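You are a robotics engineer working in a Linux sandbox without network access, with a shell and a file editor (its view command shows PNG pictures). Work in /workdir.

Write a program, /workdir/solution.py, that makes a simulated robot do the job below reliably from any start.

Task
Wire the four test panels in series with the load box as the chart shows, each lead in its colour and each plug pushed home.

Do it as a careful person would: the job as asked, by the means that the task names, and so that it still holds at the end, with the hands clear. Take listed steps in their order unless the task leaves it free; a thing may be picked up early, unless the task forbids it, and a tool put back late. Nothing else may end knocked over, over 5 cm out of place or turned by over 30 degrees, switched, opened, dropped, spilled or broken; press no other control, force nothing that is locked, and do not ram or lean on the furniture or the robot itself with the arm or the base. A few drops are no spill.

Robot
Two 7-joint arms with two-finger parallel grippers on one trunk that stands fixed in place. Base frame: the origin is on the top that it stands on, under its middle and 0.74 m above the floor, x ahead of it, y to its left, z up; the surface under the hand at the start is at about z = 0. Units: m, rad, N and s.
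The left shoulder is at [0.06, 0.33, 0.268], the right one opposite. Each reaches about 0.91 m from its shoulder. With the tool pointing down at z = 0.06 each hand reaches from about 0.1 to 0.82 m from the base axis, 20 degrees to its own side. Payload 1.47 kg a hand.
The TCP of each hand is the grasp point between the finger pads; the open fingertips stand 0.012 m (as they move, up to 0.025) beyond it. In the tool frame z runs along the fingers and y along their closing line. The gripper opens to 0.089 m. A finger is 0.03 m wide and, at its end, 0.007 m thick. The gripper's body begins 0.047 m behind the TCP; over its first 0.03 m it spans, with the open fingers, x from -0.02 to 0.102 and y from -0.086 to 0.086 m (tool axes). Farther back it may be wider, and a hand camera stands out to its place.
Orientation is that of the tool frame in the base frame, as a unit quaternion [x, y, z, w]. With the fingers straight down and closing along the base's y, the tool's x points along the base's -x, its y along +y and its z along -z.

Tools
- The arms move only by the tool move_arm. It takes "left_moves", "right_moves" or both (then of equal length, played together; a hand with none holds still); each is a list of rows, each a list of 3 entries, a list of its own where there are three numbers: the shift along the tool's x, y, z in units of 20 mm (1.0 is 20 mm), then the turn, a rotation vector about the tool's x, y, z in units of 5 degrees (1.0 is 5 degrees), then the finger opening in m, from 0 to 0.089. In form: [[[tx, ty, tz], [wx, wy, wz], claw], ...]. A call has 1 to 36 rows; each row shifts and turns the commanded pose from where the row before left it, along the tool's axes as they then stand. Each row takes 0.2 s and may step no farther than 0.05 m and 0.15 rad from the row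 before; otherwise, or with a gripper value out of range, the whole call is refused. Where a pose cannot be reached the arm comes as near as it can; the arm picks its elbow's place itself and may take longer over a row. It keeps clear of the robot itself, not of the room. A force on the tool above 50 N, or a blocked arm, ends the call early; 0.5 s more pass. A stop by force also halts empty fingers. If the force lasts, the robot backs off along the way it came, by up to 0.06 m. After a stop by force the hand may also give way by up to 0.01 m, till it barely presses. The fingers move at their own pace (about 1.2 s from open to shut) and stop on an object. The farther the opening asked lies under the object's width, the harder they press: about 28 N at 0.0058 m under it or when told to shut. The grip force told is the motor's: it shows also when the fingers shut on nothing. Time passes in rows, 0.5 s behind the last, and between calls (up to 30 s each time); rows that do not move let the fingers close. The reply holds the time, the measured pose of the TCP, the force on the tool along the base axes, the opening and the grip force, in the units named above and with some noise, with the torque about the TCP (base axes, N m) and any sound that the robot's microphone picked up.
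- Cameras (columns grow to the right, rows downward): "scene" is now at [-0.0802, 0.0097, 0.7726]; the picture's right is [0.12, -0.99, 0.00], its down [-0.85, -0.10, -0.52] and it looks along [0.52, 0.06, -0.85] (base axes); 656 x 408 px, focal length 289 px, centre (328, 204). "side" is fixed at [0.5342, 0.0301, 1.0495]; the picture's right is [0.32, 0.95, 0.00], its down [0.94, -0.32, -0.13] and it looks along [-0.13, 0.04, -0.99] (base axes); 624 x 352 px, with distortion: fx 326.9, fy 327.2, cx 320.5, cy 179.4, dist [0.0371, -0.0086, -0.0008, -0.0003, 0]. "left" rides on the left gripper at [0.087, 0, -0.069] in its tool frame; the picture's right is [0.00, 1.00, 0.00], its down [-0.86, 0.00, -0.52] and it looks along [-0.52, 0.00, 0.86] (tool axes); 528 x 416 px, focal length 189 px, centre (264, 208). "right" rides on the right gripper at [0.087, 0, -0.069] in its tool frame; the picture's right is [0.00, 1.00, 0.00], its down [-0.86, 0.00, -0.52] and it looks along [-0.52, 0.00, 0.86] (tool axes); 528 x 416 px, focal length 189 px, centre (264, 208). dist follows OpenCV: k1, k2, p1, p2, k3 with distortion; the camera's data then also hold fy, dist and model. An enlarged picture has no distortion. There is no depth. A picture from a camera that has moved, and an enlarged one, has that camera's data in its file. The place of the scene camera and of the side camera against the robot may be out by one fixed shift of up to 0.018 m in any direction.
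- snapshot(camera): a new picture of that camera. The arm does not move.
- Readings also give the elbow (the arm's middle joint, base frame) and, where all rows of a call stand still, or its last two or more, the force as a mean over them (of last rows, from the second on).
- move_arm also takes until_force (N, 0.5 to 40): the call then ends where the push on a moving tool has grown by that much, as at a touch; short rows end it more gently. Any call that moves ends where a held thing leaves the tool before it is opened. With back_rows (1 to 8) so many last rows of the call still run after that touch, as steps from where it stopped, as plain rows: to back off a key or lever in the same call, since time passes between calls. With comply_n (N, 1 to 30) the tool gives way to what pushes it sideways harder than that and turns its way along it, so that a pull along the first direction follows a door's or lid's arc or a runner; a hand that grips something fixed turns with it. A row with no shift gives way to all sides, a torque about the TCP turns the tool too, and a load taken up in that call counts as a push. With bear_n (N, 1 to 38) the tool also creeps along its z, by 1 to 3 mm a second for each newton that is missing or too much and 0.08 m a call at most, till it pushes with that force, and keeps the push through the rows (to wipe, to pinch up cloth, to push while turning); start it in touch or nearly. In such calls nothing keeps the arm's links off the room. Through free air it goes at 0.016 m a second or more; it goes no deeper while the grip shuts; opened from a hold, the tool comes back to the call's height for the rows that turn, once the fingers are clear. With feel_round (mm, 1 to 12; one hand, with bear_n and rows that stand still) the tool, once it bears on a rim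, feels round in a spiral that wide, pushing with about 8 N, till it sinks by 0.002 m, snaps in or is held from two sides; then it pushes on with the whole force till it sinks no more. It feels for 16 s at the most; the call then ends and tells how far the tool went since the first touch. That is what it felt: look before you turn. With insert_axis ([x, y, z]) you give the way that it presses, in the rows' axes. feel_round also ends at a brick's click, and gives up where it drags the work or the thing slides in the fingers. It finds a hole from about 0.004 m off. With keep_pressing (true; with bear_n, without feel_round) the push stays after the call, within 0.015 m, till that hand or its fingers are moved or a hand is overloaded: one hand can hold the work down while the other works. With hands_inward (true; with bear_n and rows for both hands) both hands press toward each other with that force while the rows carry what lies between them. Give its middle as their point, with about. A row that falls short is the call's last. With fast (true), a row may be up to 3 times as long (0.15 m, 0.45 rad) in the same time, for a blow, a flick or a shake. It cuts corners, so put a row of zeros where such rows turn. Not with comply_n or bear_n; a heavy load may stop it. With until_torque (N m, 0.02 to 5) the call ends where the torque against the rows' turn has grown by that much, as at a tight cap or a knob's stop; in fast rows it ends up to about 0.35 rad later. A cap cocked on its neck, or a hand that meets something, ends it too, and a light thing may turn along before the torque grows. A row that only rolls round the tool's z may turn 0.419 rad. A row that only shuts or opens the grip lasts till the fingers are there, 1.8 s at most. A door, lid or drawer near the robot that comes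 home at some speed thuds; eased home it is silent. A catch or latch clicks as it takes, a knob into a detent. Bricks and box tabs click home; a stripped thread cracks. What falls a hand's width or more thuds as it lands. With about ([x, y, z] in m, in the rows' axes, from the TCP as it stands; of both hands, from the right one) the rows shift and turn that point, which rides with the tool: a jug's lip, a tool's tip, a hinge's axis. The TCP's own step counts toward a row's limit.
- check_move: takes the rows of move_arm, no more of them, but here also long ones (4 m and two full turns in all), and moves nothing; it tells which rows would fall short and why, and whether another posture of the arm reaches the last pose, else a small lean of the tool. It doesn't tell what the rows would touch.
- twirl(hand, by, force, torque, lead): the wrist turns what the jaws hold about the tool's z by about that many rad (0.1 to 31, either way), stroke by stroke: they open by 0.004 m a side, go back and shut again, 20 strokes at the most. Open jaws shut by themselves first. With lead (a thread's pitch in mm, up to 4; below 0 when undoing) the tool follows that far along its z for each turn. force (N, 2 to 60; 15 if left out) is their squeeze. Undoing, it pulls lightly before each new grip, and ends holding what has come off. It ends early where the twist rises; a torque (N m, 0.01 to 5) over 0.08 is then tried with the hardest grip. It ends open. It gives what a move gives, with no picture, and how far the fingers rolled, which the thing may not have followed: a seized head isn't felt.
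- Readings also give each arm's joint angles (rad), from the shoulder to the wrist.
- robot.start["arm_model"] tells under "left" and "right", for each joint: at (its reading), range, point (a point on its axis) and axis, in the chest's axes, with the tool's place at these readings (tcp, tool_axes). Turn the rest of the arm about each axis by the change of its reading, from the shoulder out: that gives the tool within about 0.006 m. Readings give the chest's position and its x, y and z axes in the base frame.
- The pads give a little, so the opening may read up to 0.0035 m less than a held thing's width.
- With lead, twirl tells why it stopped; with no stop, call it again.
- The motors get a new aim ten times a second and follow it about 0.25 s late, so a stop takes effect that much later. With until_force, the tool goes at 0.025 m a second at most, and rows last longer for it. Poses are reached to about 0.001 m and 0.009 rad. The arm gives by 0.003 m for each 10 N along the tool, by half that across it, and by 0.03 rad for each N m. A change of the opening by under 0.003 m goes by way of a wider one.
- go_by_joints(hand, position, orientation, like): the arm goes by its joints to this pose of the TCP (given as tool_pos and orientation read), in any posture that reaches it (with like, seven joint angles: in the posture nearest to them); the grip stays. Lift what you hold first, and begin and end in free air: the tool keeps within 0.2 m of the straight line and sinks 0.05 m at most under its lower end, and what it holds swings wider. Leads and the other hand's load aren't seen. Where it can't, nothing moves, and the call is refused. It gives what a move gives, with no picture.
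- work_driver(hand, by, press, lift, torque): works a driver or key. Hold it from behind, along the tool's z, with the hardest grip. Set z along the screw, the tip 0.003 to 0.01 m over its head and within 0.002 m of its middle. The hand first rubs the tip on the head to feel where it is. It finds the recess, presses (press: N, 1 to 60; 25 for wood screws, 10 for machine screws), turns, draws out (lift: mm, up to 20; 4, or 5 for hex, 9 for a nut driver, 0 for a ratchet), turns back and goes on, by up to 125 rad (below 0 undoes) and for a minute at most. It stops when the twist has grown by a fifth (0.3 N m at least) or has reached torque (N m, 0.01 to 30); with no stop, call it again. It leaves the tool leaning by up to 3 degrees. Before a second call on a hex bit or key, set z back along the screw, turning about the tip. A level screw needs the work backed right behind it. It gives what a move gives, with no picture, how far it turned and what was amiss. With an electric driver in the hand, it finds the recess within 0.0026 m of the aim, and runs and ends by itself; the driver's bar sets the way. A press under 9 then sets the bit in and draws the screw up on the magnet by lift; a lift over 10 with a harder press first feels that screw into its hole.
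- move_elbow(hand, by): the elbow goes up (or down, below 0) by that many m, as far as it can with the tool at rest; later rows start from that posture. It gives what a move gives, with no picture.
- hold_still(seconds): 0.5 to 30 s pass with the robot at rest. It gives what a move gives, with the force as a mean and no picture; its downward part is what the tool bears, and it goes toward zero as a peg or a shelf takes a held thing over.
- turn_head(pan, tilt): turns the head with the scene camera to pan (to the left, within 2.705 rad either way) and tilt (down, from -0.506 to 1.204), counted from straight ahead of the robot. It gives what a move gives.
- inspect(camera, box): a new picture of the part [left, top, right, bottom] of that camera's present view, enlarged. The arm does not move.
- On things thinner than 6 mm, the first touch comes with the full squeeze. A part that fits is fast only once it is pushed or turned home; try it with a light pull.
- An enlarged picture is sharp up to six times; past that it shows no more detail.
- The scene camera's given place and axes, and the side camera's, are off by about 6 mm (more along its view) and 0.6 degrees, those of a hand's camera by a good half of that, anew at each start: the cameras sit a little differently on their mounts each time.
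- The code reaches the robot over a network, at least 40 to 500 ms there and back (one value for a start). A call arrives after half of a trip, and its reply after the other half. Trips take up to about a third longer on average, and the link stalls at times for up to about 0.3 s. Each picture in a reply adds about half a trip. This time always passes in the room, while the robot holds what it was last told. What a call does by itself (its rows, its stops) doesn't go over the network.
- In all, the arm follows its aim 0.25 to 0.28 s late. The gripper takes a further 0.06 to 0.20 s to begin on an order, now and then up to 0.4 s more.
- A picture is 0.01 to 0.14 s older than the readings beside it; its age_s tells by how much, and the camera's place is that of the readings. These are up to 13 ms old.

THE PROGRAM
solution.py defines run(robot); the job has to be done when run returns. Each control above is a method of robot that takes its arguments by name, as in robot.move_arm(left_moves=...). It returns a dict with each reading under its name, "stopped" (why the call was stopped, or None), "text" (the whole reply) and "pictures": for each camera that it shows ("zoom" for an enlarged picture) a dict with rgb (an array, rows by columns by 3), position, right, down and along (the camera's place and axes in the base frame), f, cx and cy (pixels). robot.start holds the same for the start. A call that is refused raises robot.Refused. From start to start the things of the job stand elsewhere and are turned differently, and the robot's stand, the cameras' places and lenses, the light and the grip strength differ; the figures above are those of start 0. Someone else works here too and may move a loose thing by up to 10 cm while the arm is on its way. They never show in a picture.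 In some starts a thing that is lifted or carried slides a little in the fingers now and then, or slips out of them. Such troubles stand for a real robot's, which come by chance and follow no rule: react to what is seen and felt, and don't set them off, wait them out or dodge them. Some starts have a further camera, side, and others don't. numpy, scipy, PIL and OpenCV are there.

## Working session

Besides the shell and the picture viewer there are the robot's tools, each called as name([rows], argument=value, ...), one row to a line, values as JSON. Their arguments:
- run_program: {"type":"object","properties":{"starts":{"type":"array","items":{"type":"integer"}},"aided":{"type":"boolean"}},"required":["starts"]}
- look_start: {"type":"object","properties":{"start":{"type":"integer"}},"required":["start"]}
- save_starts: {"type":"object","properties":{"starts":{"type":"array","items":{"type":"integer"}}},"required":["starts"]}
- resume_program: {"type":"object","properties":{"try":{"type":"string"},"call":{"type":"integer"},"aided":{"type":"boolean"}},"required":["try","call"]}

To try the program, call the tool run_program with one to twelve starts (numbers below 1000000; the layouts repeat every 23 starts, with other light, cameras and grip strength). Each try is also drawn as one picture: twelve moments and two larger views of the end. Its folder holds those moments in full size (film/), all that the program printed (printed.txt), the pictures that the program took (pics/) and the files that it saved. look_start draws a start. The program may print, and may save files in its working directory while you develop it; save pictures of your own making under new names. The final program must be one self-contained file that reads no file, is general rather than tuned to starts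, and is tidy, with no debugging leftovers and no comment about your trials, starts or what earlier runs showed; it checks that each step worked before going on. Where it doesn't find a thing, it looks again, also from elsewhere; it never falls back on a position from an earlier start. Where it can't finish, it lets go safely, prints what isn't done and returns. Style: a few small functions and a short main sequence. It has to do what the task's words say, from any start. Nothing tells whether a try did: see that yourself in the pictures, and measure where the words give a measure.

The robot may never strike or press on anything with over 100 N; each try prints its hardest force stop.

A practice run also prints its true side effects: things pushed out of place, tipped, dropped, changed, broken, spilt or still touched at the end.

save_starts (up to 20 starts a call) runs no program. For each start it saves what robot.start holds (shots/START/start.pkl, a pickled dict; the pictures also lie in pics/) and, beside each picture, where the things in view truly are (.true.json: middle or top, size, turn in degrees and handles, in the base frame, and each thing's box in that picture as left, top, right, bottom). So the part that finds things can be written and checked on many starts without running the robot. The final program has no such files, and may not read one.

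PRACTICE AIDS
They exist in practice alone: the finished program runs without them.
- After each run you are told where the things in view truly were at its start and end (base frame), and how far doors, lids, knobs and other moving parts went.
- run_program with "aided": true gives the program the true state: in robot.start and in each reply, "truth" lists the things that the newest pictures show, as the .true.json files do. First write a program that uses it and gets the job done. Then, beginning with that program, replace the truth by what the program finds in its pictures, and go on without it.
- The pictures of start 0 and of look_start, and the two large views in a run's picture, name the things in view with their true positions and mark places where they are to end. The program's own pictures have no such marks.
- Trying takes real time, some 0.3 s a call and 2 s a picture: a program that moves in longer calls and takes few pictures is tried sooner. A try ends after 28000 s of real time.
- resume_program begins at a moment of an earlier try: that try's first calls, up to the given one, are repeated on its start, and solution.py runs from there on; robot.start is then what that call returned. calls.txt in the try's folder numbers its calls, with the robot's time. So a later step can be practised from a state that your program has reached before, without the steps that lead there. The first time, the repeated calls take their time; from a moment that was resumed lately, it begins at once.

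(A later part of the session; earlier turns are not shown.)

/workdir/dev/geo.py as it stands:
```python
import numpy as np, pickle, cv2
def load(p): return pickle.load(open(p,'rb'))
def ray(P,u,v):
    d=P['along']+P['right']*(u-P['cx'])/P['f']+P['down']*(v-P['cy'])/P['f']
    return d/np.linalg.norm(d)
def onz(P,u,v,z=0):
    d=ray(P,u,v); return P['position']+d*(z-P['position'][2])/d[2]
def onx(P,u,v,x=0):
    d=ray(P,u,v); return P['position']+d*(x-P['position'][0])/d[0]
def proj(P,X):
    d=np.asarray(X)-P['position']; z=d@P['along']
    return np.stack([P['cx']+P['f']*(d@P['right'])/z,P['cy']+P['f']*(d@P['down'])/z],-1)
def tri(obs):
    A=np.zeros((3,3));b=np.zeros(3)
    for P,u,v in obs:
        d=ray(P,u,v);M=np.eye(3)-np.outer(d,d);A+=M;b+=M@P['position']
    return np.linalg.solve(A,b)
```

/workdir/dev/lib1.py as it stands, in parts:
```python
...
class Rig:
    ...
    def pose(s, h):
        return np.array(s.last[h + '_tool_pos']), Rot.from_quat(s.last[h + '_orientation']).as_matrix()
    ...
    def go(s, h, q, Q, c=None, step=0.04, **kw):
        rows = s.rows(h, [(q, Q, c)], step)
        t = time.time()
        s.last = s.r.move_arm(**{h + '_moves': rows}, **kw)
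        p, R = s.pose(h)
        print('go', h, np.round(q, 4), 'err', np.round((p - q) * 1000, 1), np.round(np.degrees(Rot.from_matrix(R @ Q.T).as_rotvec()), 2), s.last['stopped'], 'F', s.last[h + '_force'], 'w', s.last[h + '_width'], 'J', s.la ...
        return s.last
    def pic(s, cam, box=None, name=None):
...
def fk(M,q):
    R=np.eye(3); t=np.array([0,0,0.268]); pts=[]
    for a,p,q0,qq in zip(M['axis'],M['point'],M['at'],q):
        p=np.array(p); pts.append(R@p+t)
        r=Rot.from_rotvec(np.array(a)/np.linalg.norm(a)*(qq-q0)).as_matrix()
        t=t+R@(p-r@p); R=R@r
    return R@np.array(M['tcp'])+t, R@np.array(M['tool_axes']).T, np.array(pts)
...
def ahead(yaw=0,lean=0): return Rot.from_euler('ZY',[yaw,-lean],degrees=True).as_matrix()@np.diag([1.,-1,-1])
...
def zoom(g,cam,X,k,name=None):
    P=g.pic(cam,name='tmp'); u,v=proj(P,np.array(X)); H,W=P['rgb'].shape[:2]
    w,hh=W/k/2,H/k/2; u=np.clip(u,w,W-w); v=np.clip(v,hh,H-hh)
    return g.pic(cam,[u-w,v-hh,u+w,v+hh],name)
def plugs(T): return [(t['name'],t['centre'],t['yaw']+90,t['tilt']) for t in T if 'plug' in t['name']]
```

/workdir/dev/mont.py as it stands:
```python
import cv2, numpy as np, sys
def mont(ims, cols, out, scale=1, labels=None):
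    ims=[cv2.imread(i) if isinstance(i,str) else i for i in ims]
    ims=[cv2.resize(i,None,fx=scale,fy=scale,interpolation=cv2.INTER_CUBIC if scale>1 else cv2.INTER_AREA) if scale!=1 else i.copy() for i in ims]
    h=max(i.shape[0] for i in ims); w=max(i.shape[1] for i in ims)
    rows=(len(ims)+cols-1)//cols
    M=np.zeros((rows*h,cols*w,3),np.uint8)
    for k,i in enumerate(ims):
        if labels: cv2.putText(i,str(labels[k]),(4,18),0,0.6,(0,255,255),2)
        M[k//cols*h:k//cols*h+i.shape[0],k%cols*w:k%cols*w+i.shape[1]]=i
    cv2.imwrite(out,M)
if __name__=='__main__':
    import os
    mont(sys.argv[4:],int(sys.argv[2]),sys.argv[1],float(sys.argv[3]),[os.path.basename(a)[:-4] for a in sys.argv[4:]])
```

run_program(starts=[1], aided=true)

```text
start 1: the program ran to its end; ended at 24 s after 19 calls; force stops 0; side effects: none; picture: runs/005_start1/film.png
truly, at the start (base frame, m): red lead middle [0.243, 0.34, 0.003]; red plug middle [0.33, 0.438, 0.007], turned -69.0 degrees; red plug middle [0.373, 0.326, 0.007], turned -69.0 degrees; blue lead middle [0.214, 0.124, 0.003]; blue plug middle [0.332, 0.179, 0.007], turned -92.0 degrees; blue plug middle [0.327, 0.059, 0.007], turned -91.0 degrees; blue lead middle [0.279, 0.028, 0.003]; blue plug middle [0.394, 0.089, 0.007], turned -89.0 degrees; blue plug middle [0.396, -0.031, 0.007], turned -89.0 degrees; blue lead middle [0.243, -0.18, 0.003]; blue plug middle [0.332, -0.084, 0.007], turned -73.0 degrees; blue plug middle [0.372, -0.197, 0.007], turned -70.0 degrees; black lead middle [0.169, -0.183, 0.003]; black plug middle [0.286, -0.136, 0.007], turned -96.0 degrees; black plug middle [0.283, -0.252, 0.007], turned -95.0 degrees
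truly, at the end (base frame, m): red lead middle [0.243, 0.34, 0.003]; red plug middle [0.33, 0.438, 0.007], turned -69.0 degrees; red plug middle [0.373, 0.326, 0.007], turned -69.0 degrees; blue lead middle [0.214, 0.124, 0.003]; blue plug middle [0.332, 0.179, 0.007], turned -92.0 degrees; blue plug middle [0.327, 0.059, 0.007], turned -91.0 degrees; blue lead middle [0.279, 0.028, 0.003]; blue plug middle [0.394, 0.089, 0.007], turned -89.0 degrees; blue plug middle [0.396, -0.031, 0.007], turned -89.0 degrees; blue lead middle [0.243, -0.18, 0.003]; blue plug middle [0.332, -0.084, 0.007], turned -73.0 degrees; blue plug middle [0.372, -0.197, 0.007], turned -70.0 degrees; black lead middle [0.169, -0.183, 0.003]; black plug middle [0.286, -0.136, 0.007], turned -96.0 degrees; black plug middle [0.283, -0.252, 0.007], turned -95.0 degrees
274, 2.737, 0.01, 0.384, 0.171]
right_elbow: [0.1162, -0.3192, 0.5591]
right joints allow a turn about the tool's z of: [2.793, -3.142]
chest position: [0.0, 0.0, 0.2679]
chest axes: [[1.0, 0.0, 0.0], [0.0, 1.0, 0.0], [0.0, 0.0, 1.0]]
head pan, tilt: [0.227, 1.094]
stopped in row 10 (right hand): the force on the tool changed by as much as was asked; the commanded pose now lies on the row's line, as far along as the tool got
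go right [ 0.39  -0.27   0.035] err [ 0.   0.4 -0.3] [-0.11  0.23 -0.34] None F [-0.3, -0.1, -0.6] w 0.0349 J [0.456, -0.014, -0.276, 2.73, -0.012, 0.429, 0.199] [] t 14.7 1.4
go right [ 0.39  -0.27   0.015] err [1.  0.4 9.8] [-0.11  0.23 -0.34] stopped in row 7 (right hand): the force on the tool changed by as much as was asked; the commanded pose now lies on the row's line, as far along as the tool got F [0.1, 0.3, 2.0] w 0.0349 J [0.456, 0.028, -0.271, 2.726, 0.016, 0.393, 0.176] [] t 16.8 1.4
go right [ 0.39 -0.27  0.06] err [ 1.3 -0.6 -1.7] [ 0.   -0.34  0.23] None F [-0.6, -0.8, 0.4] w 0.0349 J [0.443, -0.103, -0.274, 2.726, -0.059, 0.51, 0.218] [] t 17.9 0.8
go right [ 0.3645 -0.1997  0.06  ] err [-1.9  1.4  1.3] [0.23 0.04 0.15] None F [-0.5, -0.5, -0.2] w 0.0349 J [0.569, -0.129, -0.166, 2.742, -0.035, 0.525, 0.084] [] t 19.2 0.8
go right [ 0.3645 -0.1997  0.06  ] err [0.8 0.  0.3] [-0.23 -0.04 -0.08] None F [0.3, -0.1, 0.5] w 0.0349 J [0.564, -0.119, -0.166, 2.735, -0.045, 0.524, 0.091] [] t 20.0 1.2
pic a3 right None (416, 528, 3) 188.7 264.0 208.0 ['stopped', 'text', 'taken', 'truth'] None 0.8
go left [0.36 0.1  0.12] err [ 0.2 -0.3 -0.7] [ 0.09 -0.04 -0.07] None F [0.6, 0.1, 0.2] w 0.0891 J [0.726, -0.075, -0.536, 2.714, 1.442, 0.991, -2.566] [] t 22.8 1.6
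pic a4 left None (416, 528, 3) 188.7 264.0 208.0 ['stopped', 'text', 'taken', 'truth'] None 0.9
pic tmp left None (416, 528, 3) 188.7 264.0 208.0 ['stopped', 'text', 'taken', 'truth'] None 0.7
pic a5 left [np.float64(142.27984495708318), np.float64(0.0), np.float64(353.4798449570832), np.float64(166.4)] (416, 528, 3) 472.2 305.3 520.5 ['stopped', 'text', '2.50 times; it has an f, cx and cy of its own', 'truth'] None 0.8
pic tmp scene None (408, 656, 3) 248.8 328.0 204.0 ['stopped', 'text', 'taken', 'truth'] None 0.8
pic a6 scene [np.float64(344.57547029729733), np.float64(137.3318021336388), np.float64(508.57547029729733), np.float64(239.3318021336388)] (408, 656, 3) 995.3 -64.0 268.0 ['stopped', 'text', '4.00 times; it has an f, cx and cy of its own', 'truth'] None 0.8
```

```bash
cd /workdir; R=runs/005_start1; head -7 $R/printed.txt | cut -c1-330; python3 dev/mont.py tmp/a.png 3 1 $R/a?.png
```

```text
joints left [ 0.1974 -0.593  -0.0001  2.3109 -0.      1.4236 -1.3734] 4.9562139725622956e-08 [0.213, -0.588, -0.01, 2.307, -0.009, 1.428, -1.367] [0.3601, 0.2699, 0.3197] None 2.1
joints right [ 0.5808 -0.326   0.      2.0784  0.      1.3893  0.5807] 1.9357577174434585e-08 [0.539, -0.326, 0.033, 2.077, 0.01, 1.389, 0.569] [0.3806, -0.12, 0.3301] None 6.4
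pic a1 right None (416, 528, 3) 188.7 264.0 208.0 ['stopped', 'text', 'taken', 'truth'] None 1.5
go right [ 0.4  -0.12  0.28] err [-0.7 -0.4 -0.6] [ 0.14  0.04 -0.09] None F [0.2, 0.2, 0.8] w 0.0127 J [0.52, -0.532, 0.133, 2.513, -0.262, 0.82, 0.796] [] t 8.1 1.2
pic a2 right None (416, 528, 3) 188.7 264.0 208.0 ['stopped', 'text', 'taken', 'truth'] None 0.8
go right [ 0.39 -0.27  0.04] err [ 0.  -1.8  2.3] [ 0.   -0.11  0.23] None F [0.2, -0.1, 0.3] w 0.0127 J [0.452, -0.047, -0.281, 2.733, -0.031, 0.452, 0.194] [] t 10.6 1.6
go right [ 0.39  -0.27   0.015] err [-0.3  0.2 10.3] [ 0.   -0.11  0.23] stopped in row 10 (right hand): the force on the tool changed by as much as was asked; the commanded pose now lies on the row's line, as far along as the tool got F [-0.2, 0.5, 0.4] w 0.0127 J [0.457, 0.019, -0.274, 2.737, 0.01, 0.384, 0.171] [] t 13.3 2.2
```

View /workdir/tmp/a.png

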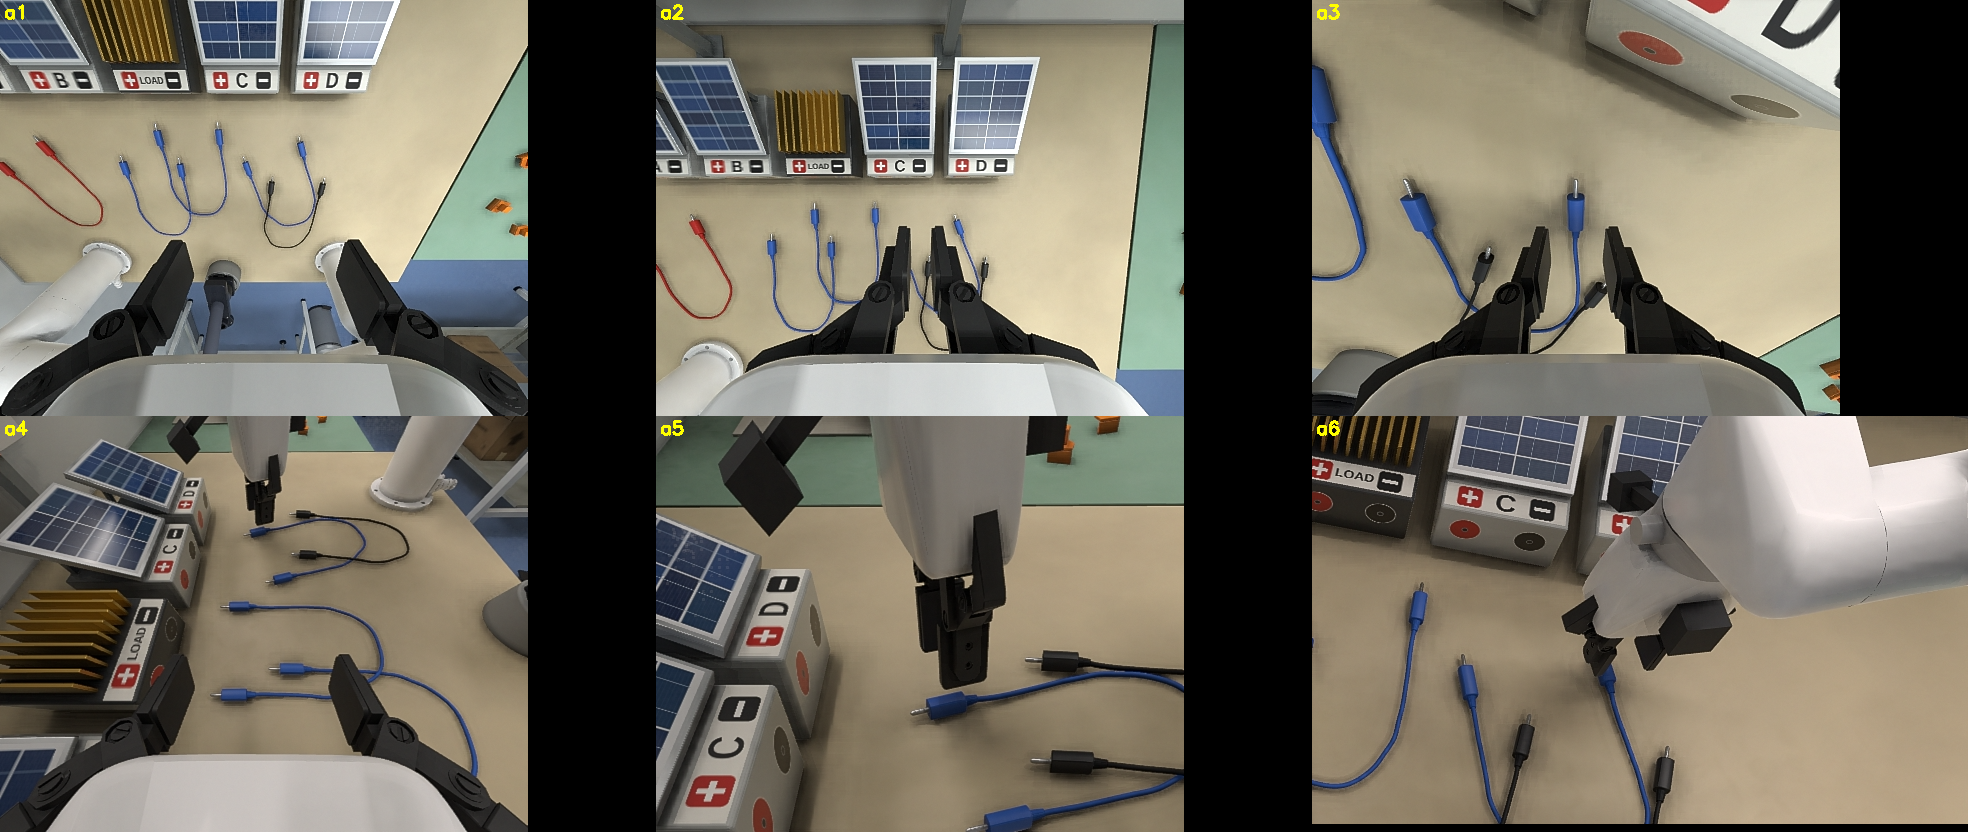

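```bash
cd /workdir; cat >> dev/lib1.py <<'E'
import builtins
_log=open('log.txt','w')
def print(*a): builtins.print(*a,file=_log,flush=True)
def brief(g,h): print('   ',g.last[h+'_tool_pos'],g.last[h+'_force'],g.last[h+'_moment'],g.last[h+'_width'],g.last[h+'_gripper_force'],[l for l in g.last['text'].split('\n') if not l.startswith(('t:','left','right','chest','head'))])
E
cat dev/lib1.py > solution.py; cat >> solution.py <<'E'
def run(robot):
    g = Rig(robot)
    c=np.array([0.372,-0.197,0.0]); d=np.array([np.cos(np.radians(20)),np.sin(np.radians(20)),0])
    R=ahead(20,0); p=c-0.008*d
    g.go('right',p+[0,0,0.028],R,step=0.01);g.go('right',p+[0,0,0.027],R)
    g.pic('right',name='a0')
    g.go('right',p+[0,0,0.027],R,0.0); brief(g,'right')
    g.pic('right',[204,110,324,260],name='a1')
    g.go('right',p+[0,0,0.06],R,step=0.01); brief(g,'right')
    R=ahead(0,0)
    S=np.array([0.474,-0.1955,0.031]); off=np.array([0.034,0,0.0065-0.027])
    g.go('right',S-off-[0.012,0,0],R,step=0.02);g.go('right',S-off-[0.010,0,0],R); brief(g,'right')
    P=g.pic('right',[204,110,324,260],name='a2'); print(plugs(P['truth']))
    zoom(g,'left',S+[0,0,0.03],3,'a3')
    g.go('right',S-off+[0.02,0,0],R,step=0.001,until_force=3); brief(g,'right')
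    P=zoom(g,'left',S,6,'a4'); print(plugs(P['truth']))
    g.last=robot.move_arm(right_moves=[[[0,0,0],[0,0,0],0.0]]*10,bear_n=15,feel_round=4,insert_axis=[1,0,0]); brief(g,'right'); print(g.last['t'])
    P=zoom(g,'left',S,6,'a5'); print(plugs(P['truth']))
    g.pic('right',name='a6')
    g.pic('right',[204,110,324,260],name='a7')
E
```

```text
(no output)
```

resume_program(try="runs/005_start1", call=19, aided=true)

```text
start 1: the program ran to its end; ended at 42 s after 19 calls; force stops 0; side effects: sw blue3 lead b is still touched; picture: runs/006_start1/film.png
truly, at the start (base frame, m): red lead middle [0.243, 0.34, 0.003]; red plug middle [0.33, 0.438, 0.007], turned -69.0 degrees; red plug middle [0.373, 0.326, 0.007], turned -69.0 degrees; blue lead middle [0.214, 0.124, 0.003]; blue plug middle [0.332, 0.179, 0.007], turned -92.0 degrees; blue plug middle [0.327, 0.059, 0.007], turned -91.0 degrees; blue lead middle [0.279, 0.028, 0.003]; blue plug middle [0.394, 0.089, 0.007], turned -89.0 degrees; blue plug middle [0.396, -0.031, 0.007], turned -89.0 degrees; blue lead middle [0.243, -0.18, 0.003]; blue plug middle [0.332, -0.084, 0.007], turned -73.0 degrees; blue plug middle [0.372, -0.197, 0.007], turned -70.0 degrees; black lead middle [0.169, -0.183, 0.003]; black plug middle [0.286, -0.136, 0.007], turned -96.0 degrees; black plug middle [0.283, -0.252, 0.007], turned -95.0 degrees
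truly, at the end (base frame, m): red lead middle [0.243, 0.34, 0.003]; red plug middle [0.33, 0.438, 0.007], turned -69.0 degrees; red plug middle [0.373, 0.326, 0.007], turned -69.0 degrees; blue lead middle [0.214, 0.124, 0.003]; blue plug middle [0.332, 0.179, 0.007], turned -92.0 degrees; blue plug middle [0.327, 0.059, 0.007], turned -91.0 degrees; blue lead middle [0.279, 0.028, 0.003]; blue plug middle [0.394, 0.089, 0.007], turned -89.0 degrees; blue plug middle [0.396, -0.031, 0.007], turned -89.0 degrees; blue lead middle [0.29, -0.17, 0.01]; blue plug middle [0.331, -0.083, 0.007], turned -77.0 degrees; blue plug middle [0.456, -0.193, 0.034], turned -89.0 degrees; black lead middle [0.17, -0.184, 0.003]; black plug middle [0.288, -0.137, 0.007], turned -95.0 degrees; black plug middle [0.283, -0.252, 0.007], turned -95.0 degrees
```

```bash
cd /workdir; R=runs/006_start1; grep -v '^pic' $R/log.txt | sed 's/J \[.*//; s/(.red plug[^)]*),//g; s/(.b[a-z]* plug., .0.[23][^)]*),*//g' | cut -c1-600; python3 dev/mont.py tmp/a.png 4 1 $R/a?.png
```

```text
go right [ 0.3645 -0.1997  0.028 ] err [-0.2 -0.9 -0.1] [-0.25  0.07  0.04] None F [-0.5, -0.8, 0.2] w 0.0345 
go right [ 0.3645 -0.1997  0.027 ] err [ 0.7 -0.1  0.9] [ 0.34  0.06 -0.08] None F [0.5, 0.1, -0.3] w 0.0345 
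go right [ 0.3645 -0.1997  0.027 ] err [-0.5  0.  -0.2] [-0.25  0.07 -0.08] None F [0.3, 0.2, 0.4] w 0.0126 
    [0.364, -0.1997, 0.0268] [0.3, 0.2, 0.4] [0.0, 0.02, -0.04] 0.0126 27.9 []
go right [ 0.3645 -0.1997  0.06  ] err [-0.3 -0.3 -0.8] [ 0.34  0.06 -0.08] None F [0.9, -0.2, 0.7] w 0.0126 
    [0.3642, -0.2, 0.0592] [0.9, -0.2, 0.7] [0.04, 0.0, 0.0] 0.0126 27.5 []
go right [ 0.428  -0.1955  0.0515] err [ 0.2 -0.5  1. ] [ 0.   -0.23  0.11] None F [0.7, 1.1, -0.5] w 0.0126 
go right [ 0.43   -0.1955  0.0515] err [-0.1  0.4 -0.3] [ 0.   -0.23  0.23] None F [-0.7, 0.5, 0.6] w 0.0126 
    [0.4299, -0.1951, 0.0512] [-0.7, 0.5, 0.6] [-0.02, 0.03, 0.0] 0.0126 28.1 []
[       ('blue plug', [0.439, -0.195, 0.031], 0.0, 90),  ]
go right [ 0.46   -0.1955  0.0515] err [-26.6   0.2  -0.7] [0.   0.   0.23] stopped in row 7 (right hand): the force on the tool changed by as much as was asked; the commanded pose now lies on the row's line, as far along as the tool got F [-2.1, 0.3, 0.2] w 0.0126 
    [0.4334, -0.1953, 0.0508] [-2.1, 0.3, 0.2] [0.01, -0.04, -0.01] 0.0126 27.4 ["stopped in row 7 (right hand): the force on the tool changed by as much as was asked; the commanded pose now lies on the row's line, as far along as the tool got"]
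[       ('blue plug', [0.442, -0.195, 0.031], 0.0, 90),  ]
    [0.4478, -0.1935, 0.0549] [-0.5, -0.4, 0.0] [0.0, -0.02, -0.05] 0.0126 28.1 ['the right tool went since the first touch: [0.014, 0.0015, 0.0036]', 'heard: snap', 'stopped in row 10 (right hand): it sank and bears again, or is held from two sides; the commanded pose is now the measured one']
40.9
[       ('blue plug', [0.456, -0.193, 0.034], 1.0, 89),  ]
```

View /workdir/tmp/a.png

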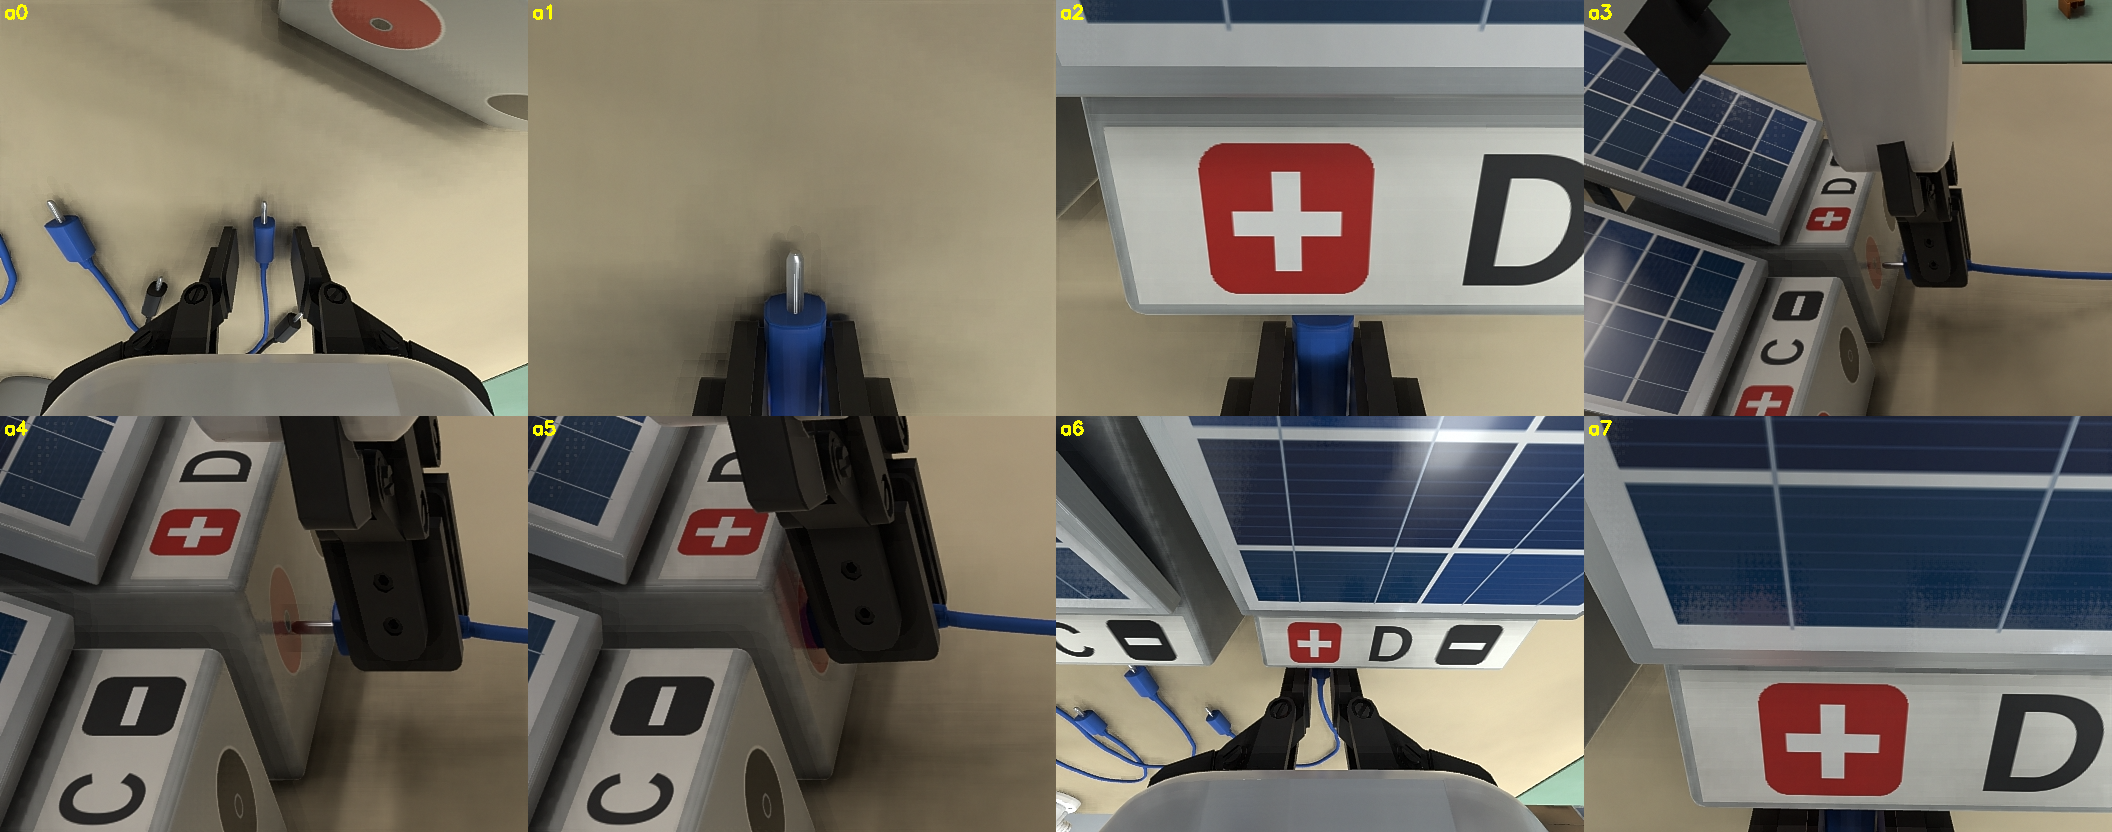

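```bash
cd /workdir; cat dev/lib1.py > solution.py; cat >> solution.py <<'E'
def run(robot):
    g = Rig(robot); g.claw['right']=0
    def st(dx,n=1,**kw):
        g.last=robot.move_arm(right_moves=[[[dx/0.02/n,0,0],[0,0,0],0.0]]*n+[[[0,0,0],[0,0,0],0.0]]*3,**kw); print(dx); brief(g,'right')
    for i in range(4): st(0.001)
    P=zoom(g,'left',[0.468,-0.194,0.035],6,'a0'); print(plugs(P['truth']))
    for i in range(10): st(-0.001)
    st(-0.004);st(-0.004);st(-0.008)
    for i in range(12): st(0.002)
    p,R=g.pose('right')
    g.go('right',p-[0.002,0,0],R,0.024); brief(g,'right')
    g.go('right',p+[-0.003,0,0.05],R,0.024)
    P=zoom(g,'left',[0.468,-0.194,0.035],6,'a1'); print(plugs(P['truth']))
    P=zoom(g,'left',[0.38,-0.194,0.035],2,'a2')
    g.go('right',[0.37,-0.19,0.1],R,0.024)
    zoom(g,'right',[0.455,-0.194,0.035],3,'a3')
E
```

```text
(no output)
```

resume_program(try="runs/006_start1", call=38, aided=true)

```text
start 1: the program ran to its end; ended at 90 s after 40 calls; force stops 0; side effects: none; picture: runs/007_start1/film.png
truly, at the start (base frame, m): red lead middle [0.243, 0.34, 0.003]; red plug middle [0.33, 0.438, 0.007], turned -69.0 degrees; red plug middle [0.373, 0.326, 0.007], turned -69.0 degrees; blue lead middle [0.214, 0.124, 0.003]; blue plug middle [0.332, 0.179, 0.007], turned -92.0 degrees; blue plug middle [0.327, 0.059, 0.007], turned -91.0 degrees; blue lead middle [0.279, 0.028, 0.003]; blue plug middle [0.394, 0.089, 0.007], turned -89.0 degrees; blue plug middle [0.396, -0.031, 0.007], turned -89.0 degrees; blue lead middle [0.243, -0.18, 0.003]; blue plug middle [0.332, -0.084, 0.007], turned -73.0 degrees; blue plug middle [0.372, -0.197, 0.007], turned -70.0 degrees; black lead middle [0.169, -0.183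, 0.003]; black plug middle [0.286, -0.136, 0.007], turned -96.0 degrees; black plug middle [0.283, -0.252, 0.007], turned -95.0 degrees
truly, at the end (base frame, m): red lead middle [0.243, 0.34, 0.003]; red plug middle [0.33, 0.438, 0.007], turned -69.0 degrees; red plug middle [0.373, 0.326, 0.007], turned -69.0 degrees; blue lead middle [0.214, 0.124, 0.003]; blue plug middle [0.332, 0.179, 0.007], turned -92.0 degrees; blue plug middle [0.327, 0.059, 0.007], turned -91.0 degrees; blue lead middle [0.279, 0.028, 0.003]; blue plug middle [0.394, 0.089, 0.007], turned -89.0 degrees; blue plug middle [0.396, -0.031, 0.007], turned -89.0 degrees; blue lead middle [0.289, -0.171, 0.01]; blue plug middle [0.331, -0.082, 0.007], turned -78.0 degrees; blue plug middle [0.454, -0.193, 0.034], turned -89.0 degrees; black lead middle [0.17, -0.184, 0.003]; black plug middle [0.289, -0.137, 0.007], turned -95.0 degrees; black plug middle [0.283, -0.252, 0.007], turned -95.0 degrees
```

```bash
cd /workdir; R=runs/007_start1; grep -v '^pic' $R/log.txt | sed 's/J \[.*//; s/(.red plug[^)]*),//g; s/(.b[a-z]* plug., .0.[23][^)]*),*//g' | cut -c1-300 | awk '/^-?0\.0/{printf "%s",$0; next}{print}'; python3 dev/mont.py tmp/a.png 4 1 $R/a?.png
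```

```text
0.001    [0.4478, -0.1933, 0.0549] [-3.2, -0.3, 0.5] [-0.01, -0.02, -0.07] 0.0129 27.5 []
0.001    [0.4478, -0.1934, 0.055] [-5.1, 0.1, 2.0] [0.02, -0.05, -0.02] 0.0129 28.0 []
0.001    [0.4478, -0.1933, 0.055] [-6.8, -1.3, 4.5] [-0.03, 0.01, -0.11] 0.0129 27.6 []
0.001    [0.4479, -0.1932, 0.0551] [-9.4, -2.8, 4.5] [-0.05, 0.02, -0.08] 0.0129 27.7 []
[       ('blue plug', [0.456, -0.193, 0.035], 1.0, 88),  ]
-0.001    [0.4478, -0.1933, 0.055] [-7.7, -1.7, 3.6] [-0.02, 0.03, -0.06] 0.0129 28.3 []
-0.001    [0.4478, -0.1933, 0.055] [-4.5, -1.5, 2.5] [-0.05, -0.03, -0.05] 0.0129 27.9 []
-0.001    [0.4478, -0.1933, 0.0549] [-2.3, -1.1, 1.7] [0.0, 0.03, -0.03] 0.0129 27.6 []
-0.001    [0.4477, -0.1933, 0.0549] [0.3, 0.6, -1.0] [-0.05, -0.03, -0.06] 0.0129 28.1 []
-0.001    [0.4477, -0.1934, 0.0548] [2.7, 1.1, -0.6] [0.01, -0.04, 0.0] 0.0129 28.1 []
-0.001    [0.4476, -0.1933, 0.0547] [4.6, -0.4, -0.5] [-0.02, -0.11, -0.06] 0.0129 28.0 []
-0.001    [0.4476, -0.1933, 0.0546] [5.3, -0.2, -1.1] [-0.02, -0.13, -0.02] 0.0129 27.7 []
-0.001    [0.4469, -0.1935, 0.0547] [8.3, 0.4, -3.8] [0.03, -0.05, -0.02] 0.0129 28.1 []
-0.001    [0.4464, -0.1936, 0.0547] [7.2, 0.1, -3.6] [-0.04, -0.04, 0.01] 0.0129 28.4 []
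-0.001    [0.4455, -0.1938, 0.0547] [8.4, -0.2, -3.3] [0.0, -0.03, 0.03] 0.0129 28.2 []
-0.004    [0.438, -0.1938, 0.0549] [1.0, 1.7, 0.9] [0.03, -0.03, 0.03] 0.0129 27.4 ['heard: pop']
-0.004    [0.434, -0.1935, 0.0547] [-0.2, -0.3, 0.0] [0.01, 0.0, 0.0] 0.0129 28.5 []
-0.008    [0.4256, -0.1941, 0.0544] [-0.7, -0.3, 0.5] [0.01, 0.01, 0.02] 0.0129 27.6 []
0.002    [0.4276, -0.1937, 0.0543] [0.7, -0.1, -0.2] [-0.02, 0.03, -0.04] 0.0129 27.9 []
0.002    [0.4297, -0.1944, 0.0542] [0.5, -1.2, -0.3] [0.03, -0.01, -0.03] 0.0129 28.0 []
0.002    [0.4317, -0.1938, 0.0553] [0.8, -0.1, 0.4] [0.01, -0.03, 0.0] 0.0129 27.9 []
0.002    [0.4339, -0.1935, 0.0552] [-0.1, -1.6, -0.3] [0.01, -0.01, 0.0] 0.0129 27.8 []
0.002    [0.4358, -0.1939, 0.0551] [-0.3, -0.3, 0.9] [-0.02, 0.01, 0.03] 0.0129 27.7 []
0.002    [0.4375, -0.1937, 0.0551] [0.0, 1.1, -2.2] [0.03, 0.11, 0.04] 0.0129 27.5 []
0.002    [0.4383, -0.1936, 0.0551] [-3.4, -1.2, 0.8] [0.0, 0.06, -0.01] 0.0129 27.5 []
0.002    [0.4411, -0.1934, 0.0548] [-3.3, -1.2, 0.0] [-0.02, 0.04, -0.01] 0.0129 28.0 []
0.002    [0.442, -0.1937, 0.0552] [-5.7, 1.3, 1.3] [0.04, 0.07, 0.0] 0.0129 27.9 []
0.002    [0.4428, -0.1936, 0.055] [-7.0, 0.8, 3.7] [0.0, 0.06, 0.0] 0.0129 27.7 []
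0.002    [0.4437, -0.1937, 0.0553] [-9.9, -0.9, 3.8] [0.02, 0.05, -0.01] 0.0129 27.6 []
0.002    [0.4465, -0.1936, 0.055] [-7.2, 0.6, 3.0] [0.05, 0.05, 0.07] 0.0129 28.2 ['heard: snap']
go right [ 0.4445 -0.1936  0.055 ] err [ 4.1 -0.6 -0.1] [ 0.12 -0.46 -0.  ] None F [-0.3, 0.2, -0.2] w 0.0238 
    [0.4486, -0.1942, 0.0549] [-0.3, 0.2, -0.2] [0.01, -0.05, -0.03] 0.0238 0.1 []
go right [ 0.4435 -0.1936  0.105 ] err [-0.8 -0.8  1.4] [ 0.   -0.11 -0.  ] None F [-0.5, -0.8, -0.2] w 0.0238 
[       ('blue plug', [0.454, -0.193, 0.034], 1.0, 89),  ]
go right [ 0.37 -0.19  0.1 ] err [-0.9 -1.5 -0.7] [-0.11 -0.23  0.12] None F [0.3, -0.2, 0.6] w 0.0238 
```

View /workdir/tmp/a.png

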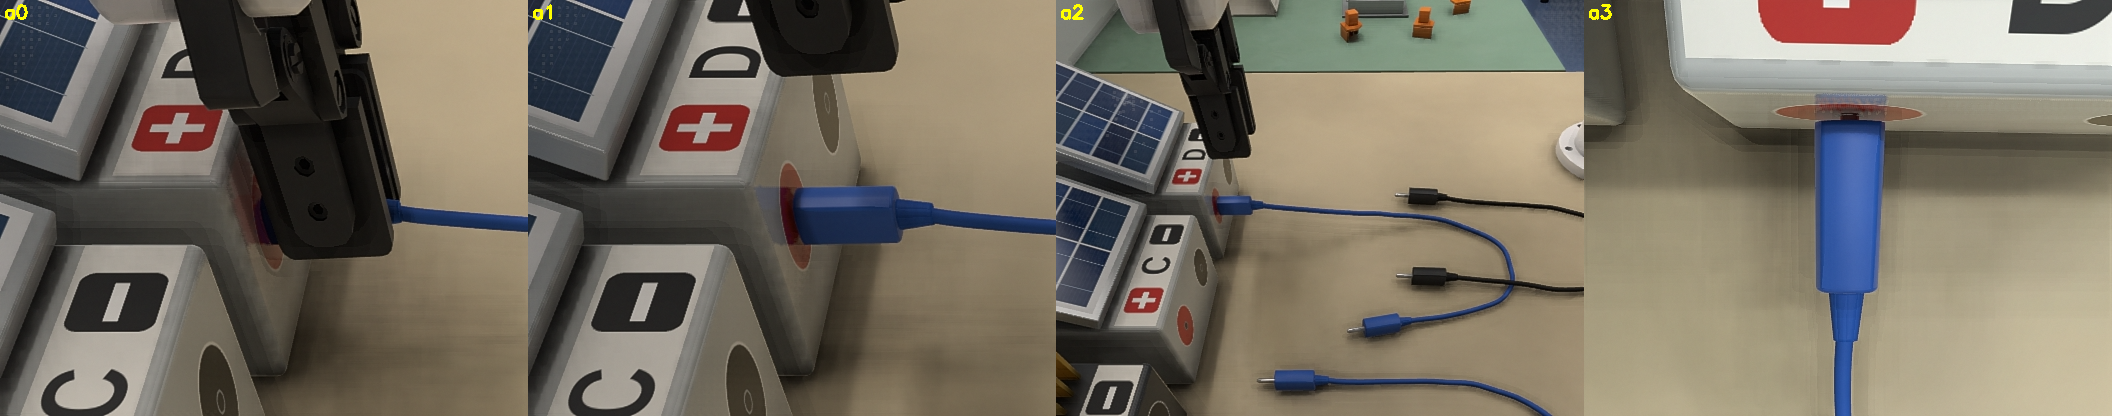

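```bash
cd /workdir; cat > dev/chk_open.py <<'E'
import sys; sys.path.insert(0,'dev')
from geo import *; from kin import *
np.set_printoptions(precision=3,suppress=True)
def posture(side,p,yaw):
    dx,dy=p[0]-0.06,p[1]-0.33*side
    az=np.arctan2(dy,dx)
    r,h=np.hypot(dx,dy)-0.076,p[2]+0.247-0.268
    a,b=np.hypot(.293,.0525),np.hypot(.3425,.0775)
    d=np.hypot(r,h)
    up=np.arctan2(r,h)-np.arccos((a*a+d*d-b*b)/(2*a*d))
    fore=np.arctan2(r-a*np.sin(up),h-a*np.cos(up))
    j2=up-np.arctan2(.0525,.293); f=fore+np.arctan2(.0775,.3425)
    return np.array([-side*az,j2,0,f-j2,0,np.pi-f,-side*(az-yaw)])
for i in range(23):
    S=load(f'shots/{i}/start.pkl'); out=[]
    for h,side in (('left',1),('right',-1)):
        M=S['arm_model'][h]; p=np.array([0.36,0.40*side,0.36]); q=posture(side,p,0)
        if i==0: print(q,fk(M,q)[:2])
        P=[]
        for t in np.linspace(0,1,30):
            a,R,pts=fk(M,np.array(M['at'])*(1-t)+q*t)
            P.append([a,a+R@[0.12,0,-0.08],pts[3],pts[4]])
        P=np.array(P)
        out.append(f"{h} max|y| {np.abs(P[:,:,1]).max(0)} elbow0 {P[0,2,1]:.2f} maxx {P[:,1,0].max():.2f} minz {P[:,0,2].min():.2f}")
    print(i,*out)
R='runs/006_start1/'; A=load(R+'a3.pkl'); rd=A['read']; T=np.array(rd['right_tool_pos'])
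def ony(P,u,v,y):
    d=ray(P,u,v); return P['position']+d*(y-P['position'][1])/d[1]
for n,(u,v),dy in [('camlow',(1683,92),0.02),('camfront',(1624,35),0.02),('camback',(1730,35),.02),('tipf',(1912,286),0.013),('tipb',(1968,286),0.013),('conn',(2025,48),0.02),('conn',(1970,48),0.02)]: print(n,ony(A,u-1584,v,T[1]+dy)-T)
A=load('runs/005_start1/a4.pkl'); B=load('runs/005_start1/a2.pkl')
print('fin',tri([(A,124,592-416),(B,839-656,153)]))
E
python3 dev/chk_open.py
```

```text
[-0.229 -0.568  0.     2.179  0.     1.531 -0.229] (array([0.36, 0.4 , 0.36]), array([[ 1., -0.,  0.],
       [-0., -1., -0.],
       [ 0.,  0., -1.]]))
[-0.229 -0.568  0.     2.179  0.     1.531 -0.229] (array([ 0.36, -0.4 ,  0.36]), array([[ 1., -0.,  0.],
       [-0., -1.,  0.],
       [ 0., -0., -1.]]))
0 left max|y| [0.434 0.553 0.355 0.501] elbow0 0.13 maxx 0.50 minz 0.17 right max|y| [0.4   0.4   0.359 0.383] elbow0 -0.35 maxx 0.49 minz 0.35
1 left max|y| [0.4   0.4   0.543 0.383] elbow0 0.54 maxx 0.48 minz 0.32 right max|y| [0.4   0.4   0.354 0.383] elbow0 -0.35 maxx 0.49 minz 0.33
2 left max|y| [0.4   0.4   0.363 0.383] elbow0 0.36 maxx 0.49 minz 0.34 right max|y| [0.4   0.4   0.441 0.383] elbow0 -0.44 maxx 0.48 minz 0.35
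3 left max|y| [0.4   0.4   0.402 0.383] elbow0 0.40 maxx 0.48 minz 0.32 right max|y| [0.4   0.4   0.474 0.383] elbow0 -0.47 maxx 0.48 minz 0.27
4 left max|y| [0.4   0.4   0.499 0.383] elbow0 0.50 maxx 0.48 minz 0.33 right max|y| [0.4   0.4   0.369 0.383] elbow0 -0.37 maxx 0.49 minz 0.32
5 left max|y| [0.4   0.4   0.417 0.383] elbow0 0.42 maxx 0.48 minz 0.34 right max|y| [0.4   0.4   0.432 0.383] elbow0 -0.43 maxx 0.48 minz 0.36
6 left max|y| [0.4   0.4   0.362 0.383] elbow0 0.36 maxx 0.49 minz 0.30 right max|y| [0.4   0.4   0.397 0.383] elbow0 -0.40 maxx 0.48 minz 0.35
7 left max|y| [0.4   0.4   0.362 0.383] elbow0 0.36 maxx 0.49 minz 0.36 right max|y| [0.4   0.4   0.5   0.383] elbow0 -0.50 maxx 0.48 minz 0.29
8 left max|y| [0.4   0.4   0.428 0.383] elbow0 0.43 maxx 0.48 minz 0.34 right max|y| [0.4   0.4   0.39  0.383] elbow0 -0.39 maxx 0.48 minz 0.36
9 left max|y| [0.4   0.4   0.389 0.383] elbow0 0.39 maxx 0.48 minz 0.36 right max|y| [0.4   0.4   0.406 0.383] elbow0 -0.41 maxx 0.48 minz 0.36
10 left max|y| [0.4   0.49  0.304 0.383] elbow0 0.19 maxx 0.48 minz 0.28 right max|y| [0.4   0.4   0.327 0.383] elbow0 -0.28 maxx 0.50 minz 0.33
11 left max|y| [0.4   0.4   0.329 0.383] elbow0 0.27 maxx 0.51 minz 0.36 right max|y| [0.4   0.496 0.304 0.383] elbow0 -0.18 maxx 0.48 minz 0.33
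12 left max|y| [0.4   0.4   0.399 0.383] elbow0 0.40 maxx 0.48 minz 0.31 right max|y| [0.4   0.4   0.463 0.383] elbow0 -0.46 maxx 0.48 minz 0.29
13 left max|y| [0.4   0.4   0.366 0.383] elbow0 0.36 maxx 0.49 minz 0.36 right max|y| [0.4   0.4   0.411 0.383] elbow0 -0.41 maxx 0.48 minz 0.36
14 left max|y| [0.4   0.4   0.448 0.383] elbow0 0.45 maxx 0.48 minz 0.36 right max|y| [0.4   0.4   0.406 0.383] elbow0 -0.41 maxx 0.48 minz 0.36
15 left max|y| [0.4   0.4   0.422 0.383] elbow0 0.42 maxx 0.48 minz 0.32 right max|y| [0.4   0.4   0.45  0.383] elbow0 -0.45 maxx 0.48 minz 0.34
16 left max|y| [0.4   0.4   0.457 0.383] elbow0 0.46 maxx 0.48 minz 0.36 right max|y| [0.4   0.4   0.393 0.383] elbow0 -0.39 maxx 0.48 minz 0.36
17 left max|y| [0.4   0.4   0.325 0.383] elbow0 0.28 maxx 0.51 minz 0.29 right max|y| [0.4   0.4   0.525 0.383] elbow0 -0.53 maxx 0.48 minz 0.36
18 left max|y| [0.4   0.4   0.357 0.383] elbow0 0.35 maxx 0.49 minz 0.29 right max|y| [0.4   0.4   0.426 0.383] elbow0 -0.43 maxx 0.48 minz 0.33
19 left max|y| [0.4   0.4   0.481 0.383] elbow0 0.48 maxx 0.48 minz 0.36 right max|y| [0.4   0.4   0.317 0.383] elbow0 -0.30 maxx 0.51 minz 0.28
20 left max|y| [0.4   0.4   0.39  0.383] elbow0 0.37 maxx 0.49 minz 0.29 right max|y| [0.4   0.4   0.396 0.383] elbow0 -0.40 maxx 0.48 minz 0.34
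21 left max|y| [0.4   0.4   0.373 0.383] elbow0 0.37 maxx 0.49 minz 0.33 right max|y| [0.4   0.4   0.507 0.383] elbow0 -0.51 maxx 0.48 minz 0.28
22 left max|y| [0.4   0.4   0.379 0.383] elbow0 0.38 maxx 0.49 minz 0.31 right max|y| [0.4   0.4   0.401 0.383] elbow0 -0.40 maxx 0.48 minz 0.35
camlow [0.09  0.02  0.068]
camfront [0.102 0.02  0.086]
camback [0.061 0.02  0.086]
tipf [ 0.017  0.013 -0.024]
tipb [-0.015  0.013 -0.024]
conn [-0.054  0.02   0.082]
conn [-0.032  0.02   0.082]
fin [0.499 0.002 0.083]
```

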